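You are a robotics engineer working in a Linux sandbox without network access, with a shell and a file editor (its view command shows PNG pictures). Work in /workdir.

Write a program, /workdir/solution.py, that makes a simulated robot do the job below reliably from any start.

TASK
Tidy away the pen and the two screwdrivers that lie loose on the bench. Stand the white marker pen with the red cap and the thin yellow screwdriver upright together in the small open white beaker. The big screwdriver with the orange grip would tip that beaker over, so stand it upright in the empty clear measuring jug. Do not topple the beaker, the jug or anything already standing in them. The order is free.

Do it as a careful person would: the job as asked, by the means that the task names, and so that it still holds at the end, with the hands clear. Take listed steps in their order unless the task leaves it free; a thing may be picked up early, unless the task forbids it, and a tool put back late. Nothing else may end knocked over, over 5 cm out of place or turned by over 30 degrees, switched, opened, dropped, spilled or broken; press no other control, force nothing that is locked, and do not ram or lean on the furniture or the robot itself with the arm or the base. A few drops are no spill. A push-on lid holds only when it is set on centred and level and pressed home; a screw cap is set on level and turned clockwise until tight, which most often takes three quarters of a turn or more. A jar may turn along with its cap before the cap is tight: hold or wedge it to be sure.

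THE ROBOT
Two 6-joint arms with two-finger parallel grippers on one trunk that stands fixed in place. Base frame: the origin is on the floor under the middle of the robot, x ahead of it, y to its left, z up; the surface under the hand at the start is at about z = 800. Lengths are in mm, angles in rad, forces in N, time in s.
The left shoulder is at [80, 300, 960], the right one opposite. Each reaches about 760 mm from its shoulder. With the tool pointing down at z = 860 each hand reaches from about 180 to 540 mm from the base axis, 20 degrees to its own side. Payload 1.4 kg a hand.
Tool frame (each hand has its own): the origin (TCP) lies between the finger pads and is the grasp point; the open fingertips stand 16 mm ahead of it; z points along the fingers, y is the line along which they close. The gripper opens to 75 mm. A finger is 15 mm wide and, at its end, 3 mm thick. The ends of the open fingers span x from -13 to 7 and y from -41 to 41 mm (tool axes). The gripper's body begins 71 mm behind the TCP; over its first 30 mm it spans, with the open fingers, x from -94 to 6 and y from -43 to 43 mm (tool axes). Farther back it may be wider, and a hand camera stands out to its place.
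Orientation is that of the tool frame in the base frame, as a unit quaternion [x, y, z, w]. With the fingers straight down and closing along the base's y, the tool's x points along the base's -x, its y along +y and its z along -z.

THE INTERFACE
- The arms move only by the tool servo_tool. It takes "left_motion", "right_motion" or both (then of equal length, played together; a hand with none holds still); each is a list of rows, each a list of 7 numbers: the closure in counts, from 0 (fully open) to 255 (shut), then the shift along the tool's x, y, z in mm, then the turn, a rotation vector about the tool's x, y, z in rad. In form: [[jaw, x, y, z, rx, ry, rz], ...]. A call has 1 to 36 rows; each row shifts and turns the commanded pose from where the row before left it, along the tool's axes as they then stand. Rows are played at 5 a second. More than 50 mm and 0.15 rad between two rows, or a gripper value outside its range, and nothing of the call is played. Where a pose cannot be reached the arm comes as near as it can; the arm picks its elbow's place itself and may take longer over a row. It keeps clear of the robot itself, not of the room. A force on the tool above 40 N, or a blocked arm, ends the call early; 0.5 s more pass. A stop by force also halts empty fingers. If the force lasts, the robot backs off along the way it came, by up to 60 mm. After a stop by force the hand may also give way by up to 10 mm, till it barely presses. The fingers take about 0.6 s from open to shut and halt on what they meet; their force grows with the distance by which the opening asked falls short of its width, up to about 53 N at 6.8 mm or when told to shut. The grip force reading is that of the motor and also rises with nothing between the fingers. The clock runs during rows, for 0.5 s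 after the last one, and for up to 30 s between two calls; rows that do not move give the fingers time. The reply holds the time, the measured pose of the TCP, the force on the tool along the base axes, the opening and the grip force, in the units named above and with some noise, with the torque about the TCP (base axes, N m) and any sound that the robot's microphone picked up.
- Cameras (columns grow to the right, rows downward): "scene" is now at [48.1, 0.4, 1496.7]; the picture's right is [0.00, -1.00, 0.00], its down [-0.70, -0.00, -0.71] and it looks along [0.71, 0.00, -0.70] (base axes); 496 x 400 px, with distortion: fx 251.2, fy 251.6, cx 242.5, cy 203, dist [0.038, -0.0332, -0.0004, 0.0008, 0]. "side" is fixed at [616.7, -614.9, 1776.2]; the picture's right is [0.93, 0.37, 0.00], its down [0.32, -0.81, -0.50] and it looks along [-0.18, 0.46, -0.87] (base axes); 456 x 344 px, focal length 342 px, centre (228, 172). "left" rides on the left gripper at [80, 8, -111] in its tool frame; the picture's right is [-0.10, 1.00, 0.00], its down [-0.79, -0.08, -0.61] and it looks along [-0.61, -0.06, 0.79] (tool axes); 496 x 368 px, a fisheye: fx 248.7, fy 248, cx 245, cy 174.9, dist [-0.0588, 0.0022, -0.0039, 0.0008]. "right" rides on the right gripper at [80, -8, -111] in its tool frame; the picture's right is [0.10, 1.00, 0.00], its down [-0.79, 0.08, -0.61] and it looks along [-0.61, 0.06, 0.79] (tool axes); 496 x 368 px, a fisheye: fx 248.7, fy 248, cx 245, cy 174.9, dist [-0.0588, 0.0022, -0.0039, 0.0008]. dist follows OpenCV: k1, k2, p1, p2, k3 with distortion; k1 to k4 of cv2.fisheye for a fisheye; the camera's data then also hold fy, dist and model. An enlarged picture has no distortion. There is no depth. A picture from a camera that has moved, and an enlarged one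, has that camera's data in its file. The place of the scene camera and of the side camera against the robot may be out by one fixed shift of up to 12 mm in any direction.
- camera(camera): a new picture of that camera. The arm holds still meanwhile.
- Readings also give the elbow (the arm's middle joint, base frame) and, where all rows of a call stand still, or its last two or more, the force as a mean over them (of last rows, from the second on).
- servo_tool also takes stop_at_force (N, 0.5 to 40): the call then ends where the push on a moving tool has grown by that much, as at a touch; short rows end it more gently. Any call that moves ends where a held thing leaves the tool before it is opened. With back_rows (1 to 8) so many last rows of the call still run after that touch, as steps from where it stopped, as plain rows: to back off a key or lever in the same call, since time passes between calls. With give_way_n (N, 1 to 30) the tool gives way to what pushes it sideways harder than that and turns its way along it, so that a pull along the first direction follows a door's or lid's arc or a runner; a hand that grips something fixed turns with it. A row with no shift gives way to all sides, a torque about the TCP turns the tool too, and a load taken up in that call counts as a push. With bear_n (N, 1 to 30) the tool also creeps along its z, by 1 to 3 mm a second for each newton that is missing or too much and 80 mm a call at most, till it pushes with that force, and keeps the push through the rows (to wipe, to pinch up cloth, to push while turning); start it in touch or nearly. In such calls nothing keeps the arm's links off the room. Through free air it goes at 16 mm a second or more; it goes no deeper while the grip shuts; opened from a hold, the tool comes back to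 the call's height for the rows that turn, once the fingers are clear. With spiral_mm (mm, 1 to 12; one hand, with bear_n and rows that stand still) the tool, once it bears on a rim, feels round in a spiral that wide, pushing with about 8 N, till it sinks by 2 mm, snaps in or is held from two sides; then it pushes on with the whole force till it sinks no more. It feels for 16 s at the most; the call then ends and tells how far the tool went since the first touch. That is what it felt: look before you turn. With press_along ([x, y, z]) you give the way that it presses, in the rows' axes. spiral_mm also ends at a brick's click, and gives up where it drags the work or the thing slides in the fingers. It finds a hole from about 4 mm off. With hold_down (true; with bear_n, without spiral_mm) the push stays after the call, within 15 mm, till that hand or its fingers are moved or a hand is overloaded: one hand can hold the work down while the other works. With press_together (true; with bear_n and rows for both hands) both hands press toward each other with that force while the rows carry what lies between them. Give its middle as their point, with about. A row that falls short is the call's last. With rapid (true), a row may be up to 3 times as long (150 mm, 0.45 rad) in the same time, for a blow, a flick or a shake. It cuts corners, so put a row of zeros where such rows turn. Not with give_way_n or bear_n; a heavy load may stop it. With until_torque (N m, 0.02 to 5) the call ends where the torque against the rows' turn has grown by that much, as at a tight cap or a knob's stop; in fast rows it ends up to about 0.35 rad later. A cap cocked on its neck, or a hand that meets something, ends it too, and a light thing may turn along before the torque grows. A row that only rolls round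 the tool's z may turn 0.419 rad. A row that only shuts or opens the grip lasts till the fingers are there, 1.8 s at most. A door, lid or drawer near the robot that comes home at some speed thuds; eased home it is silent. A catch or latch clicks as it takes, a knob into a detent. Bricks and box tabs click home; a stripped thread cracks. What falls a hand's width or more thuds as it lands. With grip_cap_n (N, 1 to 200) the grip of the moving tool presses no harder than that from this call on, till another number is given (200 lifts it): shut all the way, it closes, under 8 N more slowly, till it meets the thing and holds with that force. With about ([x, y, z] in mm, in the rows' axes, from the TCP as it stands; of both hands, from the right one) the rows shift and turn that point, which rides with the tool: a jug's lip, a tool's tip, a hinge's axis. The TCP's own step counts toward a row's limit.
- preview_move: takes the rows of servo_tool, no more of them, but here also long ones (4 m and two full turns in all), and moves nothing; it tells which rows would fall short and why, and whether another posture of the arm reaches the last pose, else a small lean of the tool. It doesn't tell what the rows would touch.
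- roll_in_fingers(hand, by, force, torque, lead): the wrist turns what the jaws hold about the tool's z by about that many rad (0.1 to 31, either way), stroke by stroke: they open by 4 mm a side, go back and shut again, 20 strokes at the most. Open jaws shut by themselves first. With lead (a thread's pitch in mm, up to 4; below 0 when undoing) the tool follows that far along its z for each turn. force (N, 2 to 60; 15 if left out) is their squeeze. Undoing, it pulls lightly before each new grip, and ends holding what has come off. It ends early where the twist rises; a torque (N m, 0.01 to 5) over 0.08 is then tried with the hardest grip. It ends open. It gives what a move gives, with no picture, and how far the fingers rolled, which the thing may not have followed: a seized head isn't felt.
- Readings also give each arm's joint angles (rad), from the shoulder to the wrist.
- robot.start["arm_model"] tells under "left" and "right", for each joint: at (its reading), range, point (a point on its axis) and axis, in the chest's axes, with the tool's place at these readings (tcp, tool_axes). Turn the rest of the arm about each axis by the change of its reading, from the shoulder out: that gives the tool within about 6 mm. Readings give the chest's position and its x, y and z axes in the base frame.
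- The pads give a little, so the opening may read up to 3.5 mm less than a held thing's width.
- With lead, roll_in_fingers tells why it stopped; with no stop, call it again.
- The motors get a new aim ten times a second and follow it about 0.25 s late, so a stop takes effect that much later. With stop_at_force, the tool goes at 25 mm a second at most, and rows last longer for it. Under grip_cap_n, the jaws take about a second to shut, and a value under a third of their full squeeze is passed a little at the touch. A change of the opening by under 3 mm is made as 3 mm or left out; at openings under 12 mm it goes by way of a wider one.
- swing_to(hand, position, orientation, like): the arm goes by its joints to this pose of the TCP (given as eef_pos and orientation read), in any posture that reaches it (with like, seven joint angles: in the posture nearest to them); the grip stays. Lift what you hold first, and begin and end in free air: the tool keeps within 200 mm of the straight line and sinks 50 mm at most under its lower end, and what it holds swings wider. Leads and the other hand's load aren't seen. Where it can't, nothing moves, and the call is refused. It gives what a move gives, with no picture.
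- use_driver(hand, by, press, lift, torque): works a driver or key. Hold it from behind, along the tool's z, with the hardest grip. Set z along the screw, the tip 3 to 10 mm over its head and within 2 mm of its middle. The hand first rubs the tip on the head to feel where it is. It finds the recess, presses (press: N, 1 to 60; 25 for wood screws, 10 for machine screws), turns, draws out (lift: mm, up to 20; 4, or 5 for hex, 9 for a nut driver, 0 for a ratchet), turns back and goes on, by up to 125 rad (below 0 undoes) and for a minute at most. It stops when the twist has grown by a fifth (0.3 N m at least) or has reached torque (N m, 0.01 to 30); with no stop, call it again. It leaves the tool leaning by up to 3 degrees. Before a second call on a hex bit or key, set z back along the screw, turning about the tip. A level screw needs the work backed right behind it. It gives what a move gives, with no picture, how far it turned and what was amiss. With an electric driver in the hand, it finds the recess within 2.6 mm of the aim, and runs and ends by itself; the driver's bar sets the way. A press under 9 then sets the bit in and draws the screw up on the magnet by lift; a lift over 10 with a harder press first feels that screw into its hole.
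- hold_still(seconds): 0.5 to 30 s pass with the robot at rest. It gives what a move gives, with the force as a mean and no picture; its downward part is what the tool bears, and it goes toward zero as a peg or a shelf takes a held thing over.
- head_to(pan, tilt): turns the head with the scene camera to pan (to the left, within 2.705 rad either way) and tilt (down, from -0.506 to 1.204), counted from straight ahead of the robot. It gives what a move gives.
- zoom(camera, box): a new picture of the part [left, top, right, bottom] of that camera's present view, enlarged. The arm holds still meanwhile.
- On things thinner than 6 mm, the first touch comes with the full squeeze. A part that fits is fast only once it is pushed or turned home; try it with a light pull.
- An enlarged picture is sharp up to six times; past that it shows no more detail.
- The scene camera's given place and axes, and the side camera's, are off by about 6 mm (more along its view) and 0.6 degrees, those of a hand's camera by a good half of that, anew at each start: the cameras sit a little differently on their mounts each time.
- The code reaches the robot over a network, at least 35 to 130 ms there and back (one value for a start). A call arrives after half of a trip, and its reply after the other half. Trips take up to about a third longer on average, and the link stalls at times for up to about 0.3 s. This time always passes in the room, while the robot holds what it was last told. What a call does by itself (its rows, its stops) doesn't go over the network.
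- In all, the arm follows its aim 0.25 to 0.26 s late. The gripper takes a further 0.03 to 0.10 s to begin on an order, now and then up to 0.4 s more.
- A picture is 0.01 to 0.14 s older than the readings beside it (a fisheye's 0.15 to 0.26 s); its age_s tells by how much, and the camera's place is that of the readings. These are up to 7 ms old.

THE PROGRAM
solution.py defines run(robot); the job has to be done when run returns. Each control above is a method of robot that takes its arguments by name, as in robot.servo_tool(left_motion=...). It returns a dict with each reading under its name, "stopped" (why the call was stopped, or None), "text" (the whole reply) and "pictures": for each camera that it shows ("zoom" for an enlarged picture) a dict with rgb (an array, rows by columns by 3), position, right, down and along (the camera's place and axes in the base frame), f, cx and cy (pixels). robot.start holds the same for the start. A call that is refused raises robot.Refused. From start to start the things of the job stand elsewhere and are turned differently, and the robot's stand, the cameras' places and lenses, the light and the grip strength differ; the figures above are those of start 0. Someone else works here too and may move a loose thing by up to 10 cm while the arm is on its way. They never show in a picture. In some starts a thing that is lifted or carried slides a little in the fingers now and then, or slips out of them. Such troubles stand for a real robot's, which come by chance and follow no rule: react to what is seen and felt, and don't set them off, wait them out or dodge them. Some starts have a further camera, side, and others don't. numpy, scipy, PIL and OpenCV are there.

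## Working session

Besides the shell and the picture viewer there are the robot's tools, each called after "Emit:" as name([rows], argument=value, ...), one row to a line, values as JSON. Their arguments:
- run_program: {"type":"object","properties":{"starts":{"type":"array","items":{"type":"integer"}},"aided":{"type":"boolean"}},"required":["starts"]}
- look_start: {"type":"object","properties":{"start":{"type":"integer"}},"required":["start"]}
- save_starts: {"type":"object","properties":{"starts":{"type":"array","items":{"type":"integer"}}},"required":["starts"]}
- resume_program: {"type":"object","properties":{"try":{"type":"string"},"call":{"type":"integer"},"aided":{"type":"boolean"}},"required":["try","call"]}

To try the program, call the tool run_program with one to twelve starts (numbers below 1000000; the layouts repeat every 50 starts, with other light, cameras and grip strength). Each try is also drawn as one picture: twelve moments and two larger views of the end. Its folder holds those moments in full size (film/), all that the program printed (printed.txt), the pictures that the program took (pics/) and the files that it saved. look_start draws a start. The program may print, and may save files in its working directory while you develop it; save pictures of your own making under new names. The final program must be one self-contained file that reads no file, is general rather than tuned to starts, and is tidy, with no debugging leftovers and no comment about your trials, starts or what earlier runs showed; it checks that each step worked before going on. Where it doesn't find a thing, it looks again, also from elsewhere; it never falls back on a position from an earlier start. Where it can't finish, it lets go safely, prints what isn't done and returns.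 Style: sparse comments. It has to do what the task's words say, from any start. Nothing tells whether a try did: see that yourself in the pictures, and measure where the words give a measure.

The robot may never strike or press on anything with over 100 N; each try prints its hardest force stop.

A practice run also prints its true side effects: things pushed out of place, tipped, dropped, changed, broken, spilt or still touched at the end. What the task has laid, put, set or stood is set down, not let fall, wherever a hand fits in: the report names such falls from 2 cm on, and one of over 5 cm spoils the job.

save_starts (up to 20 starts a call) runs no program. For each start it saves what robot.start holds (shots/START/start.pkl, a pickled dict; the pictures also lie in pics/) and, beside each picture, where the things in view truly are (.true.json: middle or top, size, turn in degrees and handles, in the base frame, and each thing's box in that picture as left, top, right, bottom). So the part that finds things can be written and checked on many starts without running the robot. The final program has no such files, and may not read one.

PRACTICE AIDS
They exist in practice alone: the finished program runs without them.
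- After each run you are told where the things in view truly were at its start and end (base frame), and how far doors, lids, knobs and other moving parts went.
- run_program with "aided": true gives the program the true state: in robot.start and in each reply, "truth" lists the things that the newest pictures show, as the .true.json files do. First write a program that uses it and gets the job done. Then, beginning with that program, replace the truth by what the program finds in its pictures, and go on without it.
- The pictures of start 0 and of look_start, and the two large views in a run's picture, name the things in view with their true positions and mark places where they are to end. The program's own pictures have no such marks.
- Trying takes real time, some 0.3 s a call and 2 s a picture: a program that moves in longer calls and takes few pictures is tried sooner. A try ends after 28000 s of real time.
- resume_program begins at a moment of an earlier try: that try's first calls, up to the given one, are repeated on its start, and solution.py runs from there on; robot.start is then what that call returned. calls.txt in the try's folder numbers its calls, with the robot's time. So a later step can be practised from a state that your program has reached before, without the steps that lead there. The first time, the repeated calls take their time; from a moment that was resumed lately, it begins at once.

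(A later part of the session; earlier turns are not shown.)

```bash
cd /workdir/dev; cat p2_see.py
```

```text
# ---------------------------------------------------------------- pictures

MAT_CHROMA = np.array([0.47, 0.15], np.float32)


def ramp(x, zero, one):
    return np.clip((x - zero) / (one - zero), 0, 1)


class Picture:
    """A picture as soft maps of the colours that matter, to be read at points in space."""

    def __init__(self, data, shift=0.0):
        self.data = data
        self.eye = np.array(data["position"], float) + shift
        self.axes = np.array([data["right"], data["down"], data["along"]], float)
        self.height, self.width = data["rgb"].shape[:2]

    @cached_property
    def maps(self):
        light = np.log(cv2.GaussianBlur(self.data["rgb"].astype(np.float32), (0, 0), 0.8) + 6)
        chroma = light[..., [0, 2]] - light[..., [1]]
        value = light.mean(2)
        mat = (np.abs(chroma - MAT_CHROMA).max(2) < 0.17) & (value > 3)
        if mat.mean() > 0.04:
            chroma -= np.median(chroma[mat], axis=0) - MAT_CHROMA
            value -= np.median(value[mat])
        else:
            value -= np.log(55)
        red, blue = chroma[..., 0], chroma[..., 1]
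        vivid = np.hypot(red, blue)
        grey = ramp(vivid, 0.36, 0.16)
        maps = {
            "mat": ramp(np.hypot(red - MAT_CHROMA[0], blue - MAT_CHROMA[1]), 0.24, 0.12),
            "red": ramp(red, 0.62, 0.98) * ramp(blue, -0.75, -0.45),
            "yellow": ramp(blue, -0.35, -0.95) * ramp(red, 0.46, 0.32) * ramp(red, -0.2, 0),
            "orange": ramp(blue, -0.05, -0.42) * ramp(red, 0.33, 0.45) * ramp(red, 1.1, 0.9),
            "white": grey * ramp(value, 0.05, 0.5),
            "black": grey * ramp(value, 0.45, 0.1),
            "steel": ramp(vivid, 0.45, 0.2),
            "haze": ramp(red, 0.44, 0.3) * ramp(red, 0.02, 0.1) * ramp(np.abs(blue - 0.3 * red), 0.16, 0.08),
            "teal": ramp(red, -0.2, -0.4) * ramp(np.abs(blue), 0.25, 0.15),
            "dull": -vivid,
        }
        return {name: m.astype(np.float32) for name, m in maps.items()}

    def project(self, points):
        x, y, z = np.moveaxis((points - self.eye) @ self.axes.T, -1, 0)
        data, k = self.data, self.data.get("dist")
        if data.get("model") == "fisheye":
            r = np.hypot(x, y) + 1e-9
            t = np.minimum(np.arctan2(r, z), 1.4)
            scale = t * (1 + t * t * (k[0] + t * t * (k[1] + t * t * (k[2] + t * t * k[3])))) / r
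        else:
            scale = 1 / np.maximum(z, 1e-3)
            if k is not None:
                r2 = np.minimum((x * x + y * y) * scale ** 2, 1.7)
                scale = scale * (1 + k[0] * r2 + k[1] * r2 * r2)
        return data["cx"] + data["f"] * x * scale, data["cy"] + data.get("fy", data["f"]) * y * scale

    def read(self, colour, points):
        """The colour's map at points (rows by columns by 3), and which of them are in view."""
        u, v = self.project(points)
        seen = (u >= 0) & (u <= self.width - 1) & (v >= 0) & (v <= self.height - 1)
        u, v = (np.where(seen, c, 0).astype(np.float32) for c in (u, v))
        return cv2.remap(self.maps[colour], u, v, cv2.INTER_LINEAR) * seen, seen

    def contrast(self, colour, inside, outside):
        (a, seen_a), (b, seen_b) = self.read(colour, inside), self.read(colour, outside)
        return (a - b) * (seen_a & seen_b), seen_a & seen_b

    def box(self, points, pad, most=5.5):
        """A box to enlarge, at most so many times, that holds these points."""
        uv = np.array(self.project(np.asarray(points))).T
        low, high, size = uv.min(0) - pad, uv.max(0) + pad, np.array([self.width, self.height])
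        span = size * np.clip(((high - low) / size).max(), 1 / most, 0.9)
        corner = np.clip((low + high - span) / 2, 0, size - span)
        return [int(c) for c in (*corner, *(corner + span))]


def climb(score, spread, rounds=8, first=1500):
    """Cross-entropy search round zero; score(offsets, slack) judges edges 'slack' mm to either side."""
    rng = np.random.default_rng(0)
    trials = rng.normal(size=(first, len(spread)))
    trials[0] = 0
    for slack in np.geomspace(3.5, 1.0, rounds):
        merit = score(trials * spread, slack) - 0.004 * (trials ** 2).sum(1)
        elite = trials[np.argsort(-merit)[:24]]
        cover = 1.5 * np.cov(elite.T) + 1e-5 * np.eye(len(spread))
        trials = np.vstack([elite, elite[rng.integers(12, size=300)]
                            + 0.6 * rng.multivariate_normal(np.zeros(len(spread)), cover, 300)])
    return elite[:6].mean(0) * spread


def rod_evidence(picture, shape, tips, axes, slack, spans=None):
    """How well rods at these poses match a picture (up to 1), and the share of the evidence that is in view."""
    normal = unit(np.cross(axes, tips - picture.eye))
    distance = np.linalg.norm(np.cross(axes, tips - picture.eye), axis=1)[:, None]
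    foot = ((picture.eye - tips) * axes).sum(1)[:, None]

    def slope(s):
        return (s - foot) / distance

    def points(s, aside):
        return tips[:, None] + (s + 0 * foot)[..., None] * axes[:, None] + aside[None, :, None] * normal[:, None]

    def used(s):
        return np.any([(a <= s) & (s <= b) for a, b in spans or [(0, shape.length)]], axis=0)

    total, in_view, whole = 0.0, 0.0, 0.0
    for k, (colour, outline) in enumerate(shape.sections):
        along, radii = np.array(outline, float).T
        s = np.repeat(np.linspace(along[0] + 3, along[-1] - 3, int((along[-1] - along[0]) / 8) + 2), 2)
        side = np.resize([-1.0, 1.0], len(s))
        r = np.interp(s, along, radii)
        within = np.maximum(r - slack, 0)
        pairs = [(points(s + np.sqrt(r * r - within ** 2) * slope(s), side * within), points(s, side * (r + slack)),
                  used(s) * np.sqrt(along[-1] - along[0]) / len(s))]
        for end, way in ((0, -1), (-1, 1)):
            painted = 0 <= k + way < len(shape.sections) and shape.sections[k + way][1][-1 - end][1] > 0.8 * radii[end]
            if painted:
                edge = along[end] + radii[end] * slope(along[end])
            else:
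                edge = way * np.max(way * along + radii * np.abs(slope(along)), axis=1, keepdims=True)
            steps = way * np.array([1, 2.5]) * slack * np.hypot(1, slope(along[end]))
            pairs.append((points(edge - steps, np.zeros(2)), points(edge + steps, np.zeros(2)),
                          used(along[end]) * np.full(2, 0.3 if colour == "steel" else 0.8)))
        inside, outside = (np.concatenate([p[i] for p in pairs], axis=1) for i in (0, 1))
        weights = np.concatenate([p[2] for p in pairs]) * COLOUR_WEIGHT[colour]
        contrast, seen = picture.contrast(colour, inside, outside)
        total, in_view, whole = total + contrast @ weights, in_view + seen @ weights, whole + weights.sum()
    return total / whole, in_view / whole


def fit_rod(picture, guess, pivot, shifts, turns, spans=None, penalty=None):
    """Fits a rod near a guess. Shifts and turns about its pivot are vectors, as long as the doubt along them."""
    shifts, turns = np.reshape(shifts, (-1, 3)), np.reshape(turns, (-1, 3))

    def poses(offsets):
        axes = Rotation.from_rotvec(offsets[:, len(shifts):] @ turns).apply(guess.axis)
        return guess.at(pivot) + offsets[:, :len(shifts)] @ shifts - pivot * axes, axes

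    def score(offsets, slack):
        tips, axes = poses(offsets)
        merit = rod_evidence(picture, guess.shape, tips, axes, slack, spans)[0]
        return merit - penalty(tips, axes) if penalty else merit

    tips, axes = poses(climb(score, np.ones(len(shifts) + len(turns)))[None])
    evidence, in_view = rod_evidence(picture, guess.shape, tips, axes, 2.2, spans)
    return Rod(guess.shape, tips[0], axes[0]), evidence[0] / max(in_view[0], 0.5)


def fit_lying(picture, guess, doubt):
    return fit_rod(picture, guess, 0.6 * guess.shape.length, doubt * LEVEL, rad(doubt / 2) * UP)


def best_fit(fits):
    return max(fits, key=lambda fit: fit[1], default=(None, 0.0))


def fit_either_way(picture, guess, doubt):
    flipped = Rod(guess.shape, guess.at(2 * guess.shape.patch[1]), -guess.axis)
    return best_fit(fit_lying(picture, rod, doubt) for rod in (guess, flipped))


def fit_standing(picture, guess, vessel):
    shape = guess.shape
    s = np.array([2.0, vessel.depth - 2])

    def through_wall(tips, axes):
        room = vessel.room((tips[:, None] + s[:, None] * axes[:, None]).reshape(-1, 3)).reshape(-1, 2)
        return 0.02 * np.maximum(shape.radius_at(s) - room - vessel.wall, 0).sum(1)

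    seen_from = 0 if vessel.colour == "haze" else vessel.height
    return fit_rod(picture, guess, 0, 0.2 * vessel.foot_radius * LEVEL, rad(11) * LEVEL,
                   [(seen_from, shape.length)], through_wall)


def bench_grid(step):
    x, y = np.meshgrid(np.arange(200, 900, step), np.arange(-800, 800, step), indexing="ij")
    return np.stack([x, y, np.full(x.shape, BENCH)], -1).astype(float)


def distinct_best(merit, places, count):
    """Indices of the highest merits that lie well apart."""
    chosen = []
    for i in np.argsort(-merit)[:2000]:
        if merit[i] > 0.15 and all(np.linalg.norm(places[i] - places[j]) > 50 for j in chosen):
            chosen.append(i)
            if len(chosen) == count:
                break
    return chosen


def search_rod(picture, shape):
    """Likely places of a rod lying on the bench, with their quality."""
    colour, middle = shape.patch
    grid = bench_grid(4.0) + shape.radius * UP
    hue = picture.read(colour, grid)[0]
    mat = ndimage.uniform_filter(picture.read("mat", grid)[0], 17)
    depth = ndimage.distance_transform_edt(hue > 0.5)
    likely = (depth > 0) & (depth >= ndimage.maximum_filter(depth, 3)) & (depth * 4 < shape.radius + 8)
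    places = grid[likely][np.argsort(-mat[likely])[:500]]
    if not len(places):
        return []
    axes = np.tile(level(rad(np.arange(0, 360, 7.5))), (len(places), 1))
    places = np.repeat(places, 48, axis=0)
    merit = rod_evidence(picture, shape, places - middle * axes, axes, 3.5)[0]
    return [fit_either_way(picture, Rod(shape, places[i] - middle * axes[i], axes[i]), 7)
            for i in distinct_best(merit, places, 3)]


def vessel_evidence(picture, vessel, feet, slack):
    """How well the outline of a vessel standing at these places matches a picture (up to 1)."""
    slack = slack * vessel.rim_radius / 24
    far = np.arctan2(*(feet - picture.eye)[:, 1::-1].T)[:, None]
    angle = np.r_[np.linspace(-1.4, 1.4, 12), np.pi + np.linspace(-1.4, 1.4, 14), np.repeat([-1, 1], 8) * np.pi / 2]
    height = np.r_[np.ones(12), np.zeros(14), np.tile(np.linspace(0.1, 0.9, 8), 2)] * vessel.height
    radius = vessel.radius_at(BENCH + height)[:, None]
    centres, outward = feet[:, None] + height[:, None] * UP, level(far + angle)
    inside, outside = centres + (radius - slack) * outward, centres + (radius + slack) * outward
    return picture.contrast(vessel.colour, inside, outside)[0].mean(1)


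def fit_vessel(picture, guess, doubt=8.0):
    def feet(offsets):
        return guess.foot + np.c_[offsets, np.zeros(len(offsets))]

    foot = feet(climb(lambda o, slack: vessel_evidence(picture, guess, feet(o), slack), np.full(2, doubt))[None])
    return replace(guess, foot=foot[0]), vessel_evidence(picture, guess, foot, 2.5)[0]


def search_vessel(picture, kind):
    """Likely places of a vessel, with their quality."""
    grid = bench_grid(4.0)
    filled = np.all([picture.read(kind.colour, grid + t * kind.height * UP)[0] > 0.3 for t in (0, 0.15)], axis=0)
    places = grid[filled][:30000]
    if not len(places):
        return []
    merit = vessel_evidence(picture, kind, places, 4.0)
    return [fit_vessel(picture, replace(kind, foot=places[i]), 4) for i in distinct_best(merit, places, 3)]


def find_handle(picture, jug):
    """The direction in which a clear bar dulls what lies behind it."""
    ways = level(rad(np.arange(0, 360, 3)))
    path = np.array([(93, h) for h in range(40, 125, 7)] + [(r, 130) for r in (68, 75, 82)], float)
    bar = jug.foot + path[:, :1] * ways[:, None] + path[:, 1:] * UP
    along = np.where(path[:, 1:] < 130, UP, ways[:, None])
    aside = 13 * unit(np.cross(along, bar - picture.eye))
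    duller = np.minimum(*[picture.contrast("dull", bar, bar + side * aside)[0] for side in (-1, 1)])
    return ways[np.argmax(np.clip(duller, -0.03, 0.1).mean(1))]


class BenchMap:
    """Where the bench is, where it is bare, and where unknown things stand on it."""
    STEP = 4.0

    def __init__(self, pictures, things):
        grid = bench_grid(self.STEP)
        self.origin = grid[0, 0]
        mat, haze, teal = (np.max([p.read(c, grid)[0] for p in pictures], axis=0) > 0.5
                           for c in ("mat", "haze", "teal"))
        rays = (pictures[0].eye - grid) / (pictures[0].eye[2] - BENCH)
        known = np.zeros_like(mat)
        for thing in things:
            for height in range(0, 150, 12):
                known |= thing.distance((grid + height * rays).reshape(-1, 3)).reshape(mat.shape) < 10
        wide = ndimage.binary_opening(mat, iterations=5)
        top = np.zeros(mat.shape, np.uint8)
        if wide.any():
            cv2.fillConvexPoly(top, cv2.convexHull(np.argwhere(wide)[:, ::-1].astype(np.int32)), 1)
        top, inner = top > 0, ndimage.binary_erosion(top, iterations=4)
        bare = ~ndimage.binary_opening(~(mat | haze | known)) & top
        flat = ndimage.binary_closing(teal | bare, iterations=2) | bare
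        self.to_edge, self.to_anything, self.to_clutter = (
            self.STEP * ndimage.distance_transform_edt(m) for m in (top, bare, flat | ~inner))

    def look_up(self, field, points):
        index = np.rint((points - self.origin)[:, :2] / self.STEP).astype(int)
        return field[tuple(np.clip(index, 0, np.array(field.shape) - 1).T)]


class View:
    """A camera that stays put: its whole picture, and fresh enlargements of it."""

    def __init__(self, robot, camera, shift=0.0):
        self.robot, self.camera, self.shift = robot, camera, shift
        self.data = robot.camera(camera=camera)["pictures"][camera]

    @property
    def whole(self):
        return Picture(self.data, self.shift)

    def enlarged(self, box):
        return Picture(self.robot.zoom(camera=self.camera, box=box)["pictures"]["zoom"], self.shift)

    def close_up(self, points, pad=12):
        return self.enlarged(self.whole.box(points, pad))

    def tiles(self):
        if self.camera != "scene":
            return [self.whole]
        size = np.tile(self.data["rgb"].shape[1::-1], 2)
        return [self.enlarged([int(c) for c in size * (left, 0.24, left + 0.435, 0.675)]) for left in (0.1, 0.465)]
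```

```bash
cd /workdir/dev; cat p3_plan.py
```

```text
# ---------------------------------------------------------------- planning

HOVER = 18  # of a rod's tip over the rim
APPROACH = 50  # of the hand over a lying rod


@dataclass
class Grasp:
    hand: str
    rod: Rod
    P: np.ndarray  # with the fingertips on the bench
    R: np.ndarray
    slant: float
    cost: float
    later_cost: float = 0.0  # of standing the rod up from this grasp
    lay_at: tuple = None  # tool pose for laying the rod down again, where it can't be stood up from this grasp

    @property
    def held(self):
        return self.rod.relative_to(self.P, self.R)

    def following(self, rod):
        """The same grasp on the rod where it has now been seen."""
        spin = turn_between(self.rod.axis, rod.axis)
        return replace(self, rod=rod, P=rod.tip + spin @ (self.P - self.rod.tip), R=spin @ self.R)


@dataclass
class Placing:
    rod: Rod  # as it stands when it is let go, counted from the vessel's foot
    way: np.ndarray  # the line along which it comes down, per mm of height
    R: np.ndarray
    cost: float

    def pose(self, vessel, held, height):
        """Tool pose with the rod's tip so high over the vessel's floor."""
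        R = turn_between(self.R @ held.axis, self.rod.axis) @ self.R
        return vessel.foot + self.rod.tip + height * self.way - R @ held.tip, R


def shortfall(value, wanted):
    return max(0.0, 1 - value / wanted) ** 2


def grasp_opening(shape):
    return 2 * shape.radius + 30


def release_opening(shape):
    return 2 * shape.radius + 10


def grasp_pose(rod, s, slant, roll):
    """Tool pose for taking a lying rod at s from its tip, with the fingertips on the bench."""
    to_tip = -unit(rod.axis * (1, 1, 0))
    R = tool_axes(to_tip, turn(roll * to_tip) @ -UP, slant)
    tips = np.array([(x, y * (rod.shape.radius + 2), 16) for x in (-6, 6) for y in (-1, 1)])
    height = BENCH - (tips @ R[2]).min()
    centre = rod.at(s)
    return centre + R[:, 2] * (height - centre[2]) / R[2, 2], R


def hidden_share(eye, points, centres, radii):
    """The share of these points that the balls hide from an eye."""
    rays = unit(points - eye)
    along = (centres - eye) @ rays.T
    off = np.sqrt(np.maximum(((centres - eye) ** 2).sum(1)[:, None] - along ** 2, 0))
    before = (along > 0) & (along < np.linalg.norm(points - eye, axis=1))
    return np.mean((before & (off < radii[:, None] + 6)).any(0))


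class World:
    """What is known to be where, and the plans that follow from it."""

    def __init__(self, arms):
        self.arms = arms
        self.rods = {}
        self.vessels = {}
        self.bench = None
        self.eye = None

    def shift(self, by):
        self.rods = {name: rod.moved(by) for name, rod in self.rods.items()}
        self.vessels = {name: vessel.moved(by) for name, vessel in self.vessels.items()}
        self.bench.origin = self.bench.origin + by

    def standing_in(self, vessel):
        return [rod for rod in self.rods.values() if vessel.holds(rod)]

    def gap(self, hand, centres, radii, skip=()):
        """Least distance of these balls from the known things and from the other arm."""
        things = [t for name, t in {**self.rods, **self.vessels}.items() if name not in skip]
        other, other_radii = self.arms[OTHER[hand]].balls()
        wide = other_radii > 8
        apart = np.linalg.norm(centres[:, None] - other[wide], axis=2) - other_radii[wide] - 15
        return (np.min([apart.min(1)] + [t.distance(centres) for t in things], axis=0) - radii).min()

    def over_clutter(self, centres, radii):
        """How far these balls may reach into the unknown things that stand on the bench."""
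        if self.bench is None:
            return 0.0
        near = self.bench.look_up(self.bench.to_clutter, centres) < radii + 8
        return np.max(BENCH + 55 - (centres[:, 2] - radii)[near], initial=0.0)

    def stance_cost(self, hand, P, R, opening, skip, least_margin=0.07):
        """Cost of having the hand at a lying rod, and of the way down to it; inf where it can't be."""
        low, high = inverse(hand, P - 6 * UP, R), inverse(hand, P + APPROACH * UP, R)
        margin = min(joint_margin(low), joint_margin(high))
        if margin < least_margin:
            return np.inf
        centres, radii = arm_balls(hand, low, opening)
        gap = min(self.gap(hand, centres + lift * UP, radii, skip) for lift in (6, 30, APPROACH))
        body = np.linalg.norm(centres - P, axis=1) > 70
        floor = (centres[body, 2] + 6 - radii[body]).min() - BENCH
        if gap < 2 or floor < 6:
            return np.inf
        return (2 * shortfall(margin, 0.25) + 5 * shortfall(gap, 20) + 2 * shortfall(floor, 22)
                + self.over_clutter(centres[body] + 6 * UP, radii[body]) / 15
                + self.over_clutter(centres[~body] + 6 * UP, radii[~body]) / 40)

    def grasps(self, rod, s, slants, rolls=(0, 6, -6, 12, -12, 18, -18, 25, -25)):
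        found = []
        for hand in SIDE:
            for slant in rad(slants):
                for roll in rolls:
                    P, R = grasp_pose(rod, s, slant, rad(roll))
                    cost = self.stance_cost(hand, P, R, grasp_opening(rod.shape), (rod.shape.name,))
                    cost += (roll / (6 + 1.2 * rod.shape.radius)) ** 2
                    if cost < np.inf:
                        found.append(Grasp(hand, rod, P, R, slant, cost))
        return sorted(found, key=lambda g: g.cost)

    def stands(self, shape):
        """Ways for a rod to stand in its vessel, leaning a little, each with its cost and its way in."""
        vessel = self.vessels[shape.goes_in]
        inner = vessel.rim_radius - vessel.wall
        reach = 0.55 * (inner - shape.radius_at(vessel.depth))
        company = [rod for rod in self.standing_in(vessel) if rod.shape.name != shape.name]

        def apart(points):
            return np.min([np.full(len(points), np.inf)] + [rod.distance(points) for rod in company], axis=0)

        spots = np.zeros((1, 3))
        if company:
            spots = np.vstack([spots] + [r * level(rad(np.arange(0, 360, 30))) for r in (4, 8, 12)])
        mouth = vessel.rim + spots
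        entry = mouth[np.argmax(np.minimum(vessel.room(mouth), apart(mouth)))]
        found = []
        for toward in level(rad(np.arange(0, 360, 30))):
            options = []
            for tip in vessel.foot + vessel.floor * UP + spots:
                rod, way = Rod(shape, tip, unit(vessel.rim + reach * toward - tip)), (entry - tip) / vessel.depth
                centres, radii = rod.balls()
                free = min((apart(centres + h * way) - radii).min() for h in (0, 20, 40, 60))
                lean = np.degrees(np.arccos(rod.axis[2]))
                if free > 1:
                    options.append((5 * shortfall(free, 10) + 0.5 * bool(company) * ((lean - 9) / 8) ** 2, rod, way))
            if options:
                found.append(min(options, key=lambda option: option[0]))
        return found

    def placing(self, hand, held):
        """The best way to stand a held rod (given in the tool frame) in its vessel, or None."""
        shape = held.shape
        vessel = self.vessels[shape.goes_in]
        own = tool_axes(-held.axis, UP, 0)
        best = None
        for stand_cost, rod, way in self.stands(shape):
            hover = (vessel.depth + HOVER) * way
            for heading in rad(np.arange(-120, 121, 12)):
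                R = tool_axes(-rod.axis, level(heading), 0) @ own.T
                P = rod.tip - R @ held.tip
                low, high = inverse(hand, P, R), inverse(hand, P + hover + 12 * UP, R)
                margin = min(joint_margin(low), joint_margin(high))
                if margin < 0.1:
                    continue
                cost = stand_cost + 2 * shortfall(margin, 0.4) + 0.3 * (1 - unit(rod.axis[:2]) @ level(heading)[:2])
                if best and cost > best.cost:
                    continue
                centres, radii = arm_balls(hand, low, release_opening(shape))
                gap = min(self.gap(hand, centres + by, radii, (shape.name,)) for by in (0, hover / 2, -25 * R[:, 2]))
                floor = (centres[:, 2] - radii).min() - BENCH
                if gap < 2 or floor < 8:
                    continue
                watched = np.vstack([rod.at(np.linspace(0, shape.grip - 30, 8)) + hover, vessel.corners()[8:]])
                cost += (5 * shortfall(gap, 18) + 2 * shortfall(floor, 35) + self.over_clutter(centres, radii) / 15
                         + 6 * hidden_share(self.eye, watched, centres + hover, radii))
                if not best or cost < best.cost:
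                    best = Placing(rod.moved(-vessel.foot), way, R, cost)
        return best

    def direct_grasp(self, rod):
        """The best grasp from which the rod can be stood in its vessel, or None."""
        best, least = None, np.inf
        for way in [rod, rod.reversed()] if rod.shape.either_end else [rod]:
            tried = set()
            for grasp in self.grasps(way, way.shape.grip, (5, 12, 19, 26)):
                if (grasp.hand, grasp.slant) in tried or grasp.cost > least:
                    continue
                tried.add((grasp.hand, grasp.slant))
                placing = self.placing(grasp.hand, grasp.held)
                if placing and grasp.cost + placing.cost + 0.5 * way.shape.turned < least:
                    best = replace(grasp, later_cost=placing.cost)
                    least = grasp.cost + placing.cost + 0.5 * way.shape.turned
        return best

    def turning_grasp(self, rod):
        """A grasp that lays the rod down again where it can be taken for standing it up, or None."""
        shape = rod.shape
        s = shape.grip - 0.13 * shape.length
        slants = (-20, -10, 0, 10, 20, 30)
        grasps = [replace(g, cost=g.cost + 2 * g.slant ** 2)
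                  for g in self.grasps(rod, s, slants) + self.grasps(rod.reversed(), shape.length - s, slants)]
        grasps = sorted(grasps, key=lambda g: g.cost)[:14]
        pivot = rod.at(s)
        places = []
        for shift in [np.array([x, y, 0.0]) for x in range(-160, 161, 40) for y in range(-200, 201, 40)]:
            for yaw in rad(np.arange(-180, 180, 20)):
                spin = turn(yaw * UP)
                offset = pivot + shift - spin @ pivot
                laid = rod.moved(offset, spin)
                centres, radii = laid.balls()
                room = np.min(self.bench.look_up(self.bench.to_anything, centres) - radii)
                if room < 20:
                    continue
                P, R = grasp_pose(laid, shape.grip, rad(12), 0)
                margin, hand = max((joint_margin(inverse(h, P, R)), h) for h in SIDE)
                if margin > 0.12 and (room := min(room, self.gap(hand, centres, radii, (shape.name,)))) > 20:
                    cost = 6 * shortfall(room, 75) + 2 * shortfall(margin, 0.35) + np.linalg.norm(shift) / 250
                    places.append((cost + 0.05 * abs(yaw), offset, spin))
        best, least, checks = None, np.inf, 0
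        for cost, offset, spin in sorted(places, key=lambda p: p[0]):
            if cost > least or checks > (8 if best else 30):
                break
            options = [replace(g, lay_at=(offset + spin @ g.P, spin @ g.R)) for g in grasps]
            costs = [g.cost + self.stance_cost(g.hand, *g.lay_at, grasp_opening(shape), (shape.name,)) for g in options]
            if cost + min(costs, default=np.inf) >= least:
                continue
            checks += 1
            after = self.direct_grasp(rod.moved(offset, spin))
            if after and cost + min(costs) + after.cost < least:
                least = cost + min(costs) + after.cost
                best = replace(options[np.argmin(costs)], later_cost=least)
        return best

    def route(self, hand, start, goal, opening, held=None):
        """Joint-space waypoints from start to goal that keep the arm and its load clear."""
        skip = (held.shape.name,) if held else ()

        def gap_at(q):
            centres, radii = arm_balls(hand, q, opening)
            if held:
                more, more_radii = held.moved(*forward(hand, q)[:2]).balls()
                centres, radii = np.vstack([centres, more]), np.r_[radii, more_radii]
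            return min(self.gap(hand, centres, radii, skip), (centres[:, 2] - radii).min() - BENCH - 10,
                       30 - self.over_clutter(centres, radii) / 2)

        ends = [(q, gap_at(q)) for q in (start, goal)]

        def lack(stops, bearable):
            """By how much the way misses the gap that is wanted, which grows from either end."""
            worst = 0.0
            for a, b in zip(stops, stops[1:]):
                for q in np.linspace(a, b, int(np.abs(b - a).max() / 0.04) + 2):
                    wanted = min(22, *(gap - 3 + 50 * np.abs(q - end).max() for end, gap in ends))
                    gap = gap_at(q)
                    worst = max(worst, wanted - gap, np.inf if gap < min(wanted - 2, 4) else 0)
                    if worst >= bearable:
                        return worst
            return worst

        def detours():
            yield []
            for by in (0.12, 0.25, 0.4, 0.6, 0.85):
                a, b = (q + by * np.array([0, -0.6, -0.4, 0.3, 0, 0]) for q in (start, goal))
                yield from ([(a + b) / 2], [a], [b], [a, b], [a, np.r_[a[0], b[1:]], b], [a, np.r_[b[0], a[1:]], b])
            rng = np.random.default_rng(0)
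            for spread in np.linspace(0.1, 0.5, 120):
                yield [q + spread * (rng.normal(size=6) * 0.6 - (0, 0.5, 0.3, 0, 0, 0)) for q in (start, goal)]

        best, least = None, np.inf
        for via in detours():
            stops = [start, *(np.clip(q, JOINT_MIN + 0.08, JOINT_MAX - 0.08) for q in via), goal]
            if (worst := lack(stops, least)) < least:
                best, least = stops[1:], worst
                if least < 3:
                    break
        if best is None:
            raise Setback(f"no clear way for the {hand} arm")
        return best
```

```bash
cd /workdir/dev; cat p4_job.py
```

```text
# ---------------------------------------------------------------- the job

HEAD_POSES = ((0.0, 1.0), (0.5, 0.9), (-0.5, 0.9), (0.0, 0.75))
LOOKOUT_HEADINGS = (-0.5, 0.3)
LOOKOUT_JOINTS = (0.3, 1.1, 1.5, np.pi / 2, 0.0)
SURE, LIKELY = 0.48, 0.35  # qualities of a fit


class Miss(Setback):
    """Worth another go with the rod still in hand."""


class Job:
    def __init__(self, robot):
        self.robot = robot
        self.arms = {hand: Arm(robot, hand) for hand in SIDE}
        self.world = World(self.arms)
        self.scene = None
        self.head = None
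        self.scene_shift = np.zeros(3)  # brings what the scene camera sees in line with one arm's readings
        self.lined_up_with = None
        self.meant_to_stand = {}  # rods by name, counted from their vessel's foot
        self.laid_anew = set()

    # moving

    def go(self, arm, P, R):
        goal = inverse(arm.hand, P, R)
        if joint_margin(goal) < 0.02:
            raise Setback(f"a pose is out of the {arm.hand} arm's reach")
        held = arm.held if arm.loaded else None
        for q in self.world.route(arm.hand, arm.q, goal, max(arm.width, arm.opening), held):
            arm.swing(q, 30 if held else 40)

    def unfold(self):
        for arm in self.arms.values():
            arm.shift(90 * UP)
            arm.swing(np.r_[arm.q[0], PARKED[1:]])
            arm.swing(PARKED)

    def park(self, arm):
        for _ in range(4):
            if arm.parked:
                return
            try:
                self.go(arm, *forward(arm.hand, PARKED)[:2])
            except Setback:
                with suppress(Setback):
                    arm.shift(50 * UP)

    # looking

    def look_from_head(self, pose):
        if pose != self.head:
            self.robot.head_to(pan=pose[0], tilt=pose[1])
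            self.head, self.scene = pose, View(self.robot, "scene", self.scene_shift)
            self.world.eye = self.scene.whole.eye
        return self.scene

    def look_from_hand(self, arm):
        arm.rest()
        return View(self.robot, arm.hand)

    def views(self):
        """Ever further places to look at the bench from."""
        for pose in HEAD_POSES:
            yield self.look_from_head(pose)
        for arm in self.arms.values():
            for heading in LOOKOUT_HEADINGS:
                with suppress(Setback):
                    self.go(arm, *forward(arm.hand, np.r_[heading, LOOKOUT_JOINTS])[:2])
                    yield self.look_from_hand(arm)
            self.park(arm)

    def line_up_scene(self, arm, by):
        by = by * (1, 1, 0)
        self.scene_shift += by
        self.world.shift(by)
        self.lined_up_with = arm

    @staticmethod
    def find_vessel(view, pictures, kind):
        found = sorted((f for p in pictures for f in search_vessel(p, kind)), key=lambda f: -f[1])
        for guess, quality in found[:3]:
            if quality > LIKELY:
                picture = view.close_up(guess.corners(), 0.4 * kind.rim_radius)
                vessel, quality = fit_vessel(picture, guess)
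                if quality > SURE:
                    return replace(vessel, handle=find_handle(picture, vessel)) if kind.name == "jug" else vessel
        return None

    @staticmethod
    def find_lying(view, pictures, shape):
        found = sorted((f for p in pictures for f in search_rod(p, shape)), key=lambda f: -f[1])
        for guess, quality in found[:3]:
            if quality > LIKELY:
                rod, quality = fit_either_way(view.close_up(guess.balls()[0], 20), guess, 6)
                if quality > SURE:
                    return rod
        return None

    def find_standing(self, view, shape):
        vessel = self.world.vessels.get(shape.goes_in)
        if vessel is None or shape.name not in self.meant_to_stand:
            return None
        picture = view.close_up(np.vstack([vessel.corners(), vessel.corners()[:8] + shape.length * UP]))
        rod, quality = fit_standing(picture, self.meant_to_stand[shape.name].moved(vessel.foot), vessel)
        return rod if quality > LIKELY and vessel.holds(rod) else None

    def survey(self):
        """Finds everything afresh, looking from elsewhere for what it misses."""
        world = self.world
        missing = {thing.name: thing for thing in (BEAKER, JUG, *SHAPES)}
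        first_pictures = None
        for view in self.views():
            pictures = view.tiles()
            first_pictures = first_pictures or pictures
            for name, kind in list(missing.items()):
                if isinstance(kind, Vessel):
                    known, thing = world.vessels, self.find_vessel(view, pictures, kind)
                else:
                    known, thing = world.rods, self.find_standing(view, kind) or self.find_lying(view, pictures, kind)
                if thing:
                    known[name] = thing
                    del missing[name]
            if not missing:
                break
        for arm in self.arms.values():
            self.park(arm)
        self.look_from_head(HEAD_POSES[0])
        for name in missing:
            world.rods.pop(name, None)
            world.vessels.pop(name, None)
        world.bench = BenchMap(first_pictures, [*world.rods.values(), *world.vessels.values()])

    def see_in_hand(self, arm):
        """Where the hand's camera sees the rod in the fingers, in the tool frame; None if it can't tell."""
        held, picture = arm.held, self.look_from_hand(arm).whole
        if not arm.loaded:
            raise Setback(f"the {held.shape.name} is not in the fingers")
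        guess = held.moved(arm.P, arm.R)
        rod, quality = fit_rod(picture, guess, held.pinch, [9 * guess.axis, 1.5 * arm.R[:, 1], 1.0 * arm.R[:, 2]],
                               rad(4) * arm.R.T[1:], [(0, held.pinch - 4), (held.pinch + 4, held.shape.length)])
        return rod.relative_to(arm.P, arm.R) if quality > LIKELY else None

    def check_vessel(self, name, picture):
        """Brings a vessel's place up to date, and raises Miss if it is no longer where it was."""
        world, old = self.world, self.world.vessels[name]
        vessel, quality = fit_vessel(picture, old, 6)
        if quality < LIKELY:
            wide = self.scene.close_up(old.corners() + 100 * unit((old.corners() - old.foot) * (1, 1, 0)))
            vessel = self.find_vessel(self.scene, [wide], old)
            if vessel is None:
                raise Setback(f"the {name} is out of sight")
        by = vessel.foot - old.foot
        world.rods.update({rod.shape.name: rod.moved(by) for rod in world.standing_in(old)})
        world.vessels[name] = vessel
        if np.linalg.norm(by) > 12:
            raise Miss(f"the {name} has moved")

    def see_over_vessel(self, arm):
        """Measures the rod and its vessel in one picture, so that the errors of arm and camera cancel."""
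        shape = arm.held.shape
        if in_hand := self.see_in_hand(arm):
            arm.held = arm.held.moved((arm.held.pinch - in_hand.pinch - arm.droop) * arm.held.axis)
        s, guess = arm.held.pinch - arm.droop, arm.held.moved(arm.P, arm.R)
        picture = self.scene.close_up(np.vstack([guess.balls()[0], self.world.vessels[shape.goes_in].corners()]))
        self.check_vessel(shape.goes_in, picture)
        rod, quality = fit_rod(picture, guess, s, 9 * LEVEL, rad(5) * LEVEL, [(0, s - 14), (s + 10, shape.length)])
        if quality > LIKELY:
            self.line_up_scene(arm, guess.at(s) - rod.at(s))
            arm.held = rod.moved(guess.at(s) - rod.at(s)).relative_to(arm.P, arm.R)
        return quality > LIKELY

    # taking hold

    def choose_grasp(self, rod):
        grasp = self.world.direct_grasp(rod)
        if grasp is None or (grasp.cost > 2 and rod.shape.name not in self.laid_anew):
            other = self.world.turning_grasp(rod)
            if other and (grasp is None or other.later_cost + 1 < grasp.cost):
                grasp = other
        if grasp is None:
            raise Setback(f"no way to take hold of the {rod.shape.name}")
        return grasp

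    def safe_lift(self, grasp):
        """How high to come in over a rod: higher near other things while this arm's error is still unknown."""
        lift = APPROACH
        while self.lined_up_with is not self.arms[grasp.hand] and lift < 150:
            q, higher = (inverse(grasp.hand, grasp.P + h * UP, grasp.R) for h in (lift, lift + 25))
            balls = arm_balls(grasp.hand, q, grasp_opening(grasp.rod.shape))
            if self.world.gap(grasp.hand, *balls, (grasp.rod.shape.name,)) > 25 or joint_margin(higher) < 0.05:
                break
            lift += 25
        return lift

    def come_over(self, rod):
        """Brings an open hand over the rod, correcting the grasp by that hand's own camera."""
        world, name, opening = self.world, rod.shape.name, grasp_opening(rod.shape)
        grasp = self.choose_grasp(rod)
        for _ in range(7):
            arm, lift, s = self.arms[grasp.hand], self.safe_lift(grasp), grasp.held.pinch
            self.park(self.arms[OTHER[grasp.hand]])
            arm.opening = opening
            self.go(arm, grasp.P + lift * UP, grasp.R)
            arm.settle(grasp.P + lift * UP, 2.5)
            picture = self.look_from_hand(arm).whole
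            seen, quality = fit_lying(picture, grasp.rod, 13)
            elsewhere, its_quality = best_fit(search_rod(picture, grasp.rod.shape))
            if its_quality > quality + 0.1:
                seen, quality = elsewhere, its_quality
            if quality < SURE:
                raise Setback(f"the {name} is not where it was")
            error, askew = seen.at(s) - grasp.rod.at(s), np.arccos(min(seen.axis @ grasp.rod.axis, 1))
            moved = np.linalg.norm(error) > 35 or askew > rad(15)
            if not moved:
                self.line_up_scene(arm, error)
            world.rods[name] = seen.reversed() if seen.shape.turned else seen
            grasp = grasp.following(seen)
            if moved or world.stance_cost(arm.hand, grasp.P, grasp.R, opening, (name,), 0.03) > grasp.cost + 2:
                grasp = self.choose_grasp(world.rods[name])
            elif lift == APPROACH and np.linalg.norm(error) < 6 and askew < rad(4):
                arm.straight(arm.aim[0] + error, grasp.R)
                return grasp
        raise Setback(f"the hand doesn't come to rest over the {name}")

    def pick(self, arm, grasp):
        shape, s = grasp.rod.shape, grasp.held.pinch
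        if arm.descend(grasp.P) > 14:
            raise Setback(f"the fingers met something beside the {shape.name}")
        rod, quality = fit_lying(self.look_from_hand(arm).whole, grasp.rod.moved((arm.P - grasp.P) * UP), 7)
        lying = rod.relative_to(arm.P, arm.R)
        if quality < SURE or abs(lying.pinch - s) > 10 or abs(lying.at(s)[1]) > 10:
            raise Setback(f"the {shape.name} is not between the fingers")
        arm.set_opening(0)
        if abs(arm.width - 2 * shape.radius_at(s)) > 6:
            arm.let_go(grasp_opening(shape))
            raise Setback(f"the fingers missed the {shape.name}")
        axis = unit(lying.axis * (1, 0, 1))
        arm.held = Rod(shape, lying.at(lying.pinch) * (1, 0, 1) - lying.pinch * axis, axis)
        arm.straight(arm.P + 45 * UP, step=15)
        arm.held = self.see_in_hand(arm) or arm.held

    # setting down

    def lay(self, arm, P, R):
        self.go(arm, P + 45 * UP, R)
        arm.held = self.see_in_hand(arm) or arm.held
        axis = R @ arm.held.axis
        arm.straight(arm.aim[0], turn_between(axis, unit(axis * (1, 1, 0))) @ R)
        arm.descend(P)
        self.world.rods[arm.held.shape.name] = arm.held.moved(arm.P, arm.R)
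        arm.shift(4 * UP)
        arm.let_go(grasp_opening(arm.held.shape))

    def aim_at_vessel(self, arm):
        """Brings the rod's tip to rest just over the vessel's opening."""
        world, shape = self.world, arm.held.shape
        vessels, name = world.vessels, shape.goes_in
        hover = vessels[name].depth + HOVER
        placing = None
        for back in (35, 0):
            placing = world.placing(arm.hand, arm.held) or placing
            if placing is None:
                raise Setback(f"no way to stand the {shape.name} up from this grasp")
            self.meant_to_stand[shape.name] = placing.rod
            P, R = placing.pose(vessels[name], arm.held, hover + 12)
            stand_off = P - back * unit(R[:, 2] * (1, 1, 0))
            self.go(arm, stand_off if joint_margin(inverse(arm.hand, stand_off, R)) > 0.05 else P, R)
            if back:
                self.see_over_vessel(arm)
        for _ in range(5):
            P, R = placing.pose(vessels[name], arm.held, hover)
            if min(joint_margin(inverse(arm.hand, P - h * placing.way, R)) for h in (0, hover)) < 0.04:
                break
            arm.straight(arm.aim[0] + P - arm.P, R @ arm.R.T @ arm.aim[1], 15)
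            arm.settle(P, 1.5)
            seen = self.see_over_vessel(arm)
            rod = arm.held.moved(arm.P - vessels[name].foot, arm.R)
            miss = rod.tip - placing.rod.tip - (rod.tip - placing.rod.tip)[2] * placing.way
            if (seen and np.linalg.norm(miss) < 0.14 * vessels[name].rim_radius
                    and rod.axis @ placing.rod.axis > np.cos(rad(3.5))):
                return placing
        raise Miss(f"the {shape.name} doesn't come to rest over the {name}")

    def lower_in(self, arm, placing):
        """Lowers the rod till its tip is felt to stand on the vessel's floor."""
        shape, above = arm.held.shape, arm.P
        vessel = self.world.vessels[shape.goes_in]
        try:
            height = arm.descend(vessel.foot + placing.rod.tip - arm.R @ arm.held.tip, placing.way, 14)
            for surprise in (height, height - vessel.depth):
                if abs(surprise) < 15:
                    arm.droop = float(np.clip(arm.droop + surprise, -6, 16))
            if height > 15:
                raise Miss(f"the {shape.name} met something on its way into the {vessel.name}")
            arm.shift(4 * placing.way)
            self.check_vessel(vessel.name, self.scene.close_up(vessel.corners(), 20))
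        except Setback:
            if arm.loaded:
                arm.straight(above + 15 * placing.way, step=12)
            raise

    def stand(self, arm):
        shape = arm.held.shape
        for goes_left in (2, 1, 0):
            try:
                placing = self.aim_at_vessel(arm)
                self.lower_in(arm, placing)
                break
            except Miss:
                if not goes_left:
                    raise
        self.world.rods[shape.name] = placing.rod.moved(self.world.vessels[shape.goes_in].foot)
        arm.let_go(release_opening(shape))

    def put_back(self, arm, grasp):
        for _ in range(4):
            if arm.loaded:
                with suppress(Setback):
                    return self.lay(arm, grasp.P, grasp.R)
                with suppress(Setback):
                    arm.shift(30 * UP)

    def withdraw(self, arm):
        with suppress(Setback):
            if arm.opening == 0:
                arm.let_go(arm.width + 10)
            arm.shift(-45 * arm.R[:, 2], 10)
        self.park(arm)

    def handle(self, rod):
        """Stands a lying rod up or, if it lies badly for that, lays it down in a better way."""
        try:
            grasp = self.come_over(rod)
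            arm = self.arms[grasp.hand]
            try:
                self.pick(arm, grasp)
                if grasp.lay_at:
                    self.laid_anew.add(rod.shape.name)
                    self.lay(arm, *grasp.lay_at)
                else:
                    self.stand(arm)
            finally:
                self.put_back(arm, grasp)
        finally:
            for arm in self.arms.values():
                if not arm.parked:
                    self.withdraw(arm)

    def left_to_do(self):
        standing = [rod.shape.name for vessel in self.world.vessels.values()
                    for rod in self.world.standing_in(vessel) if rod.shape.goes_in == vessel.name]
        return [shape for shape in SHAPES if shape.name not in standing]


def run(robot):
    job = Job(robot)
    job.unfold()
    job.survey()
    setbacks = dict.fromkeys(SHAPES, 0)
    for _ in range(18):
        ready = [shape for shape in job.left_to_do()
                 if shape.name in job.world.rods and shape.goes_in in job.world.vessels and setbacks[shape] < 5]
        if not ready:
            break
        shape = min(ready, key=lambda s: setbacks[s] // 2)
        try:
            job.handle(job.world.rods[shape.name])
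        except Setback as setback:
            setbacks[shape] += 1
            print(f"Setback: {setback}.")
        job.survey()
    undone = job.left_to_do()
    for shape in undone:
        print(f"Not done: the {shape.name} is not seen standing in the {shape.goes_in}.")
    if not undone:
        print("Done: the pen and the thin screwdriver stand in the beaker, the big screwdriver in the jug.")
```

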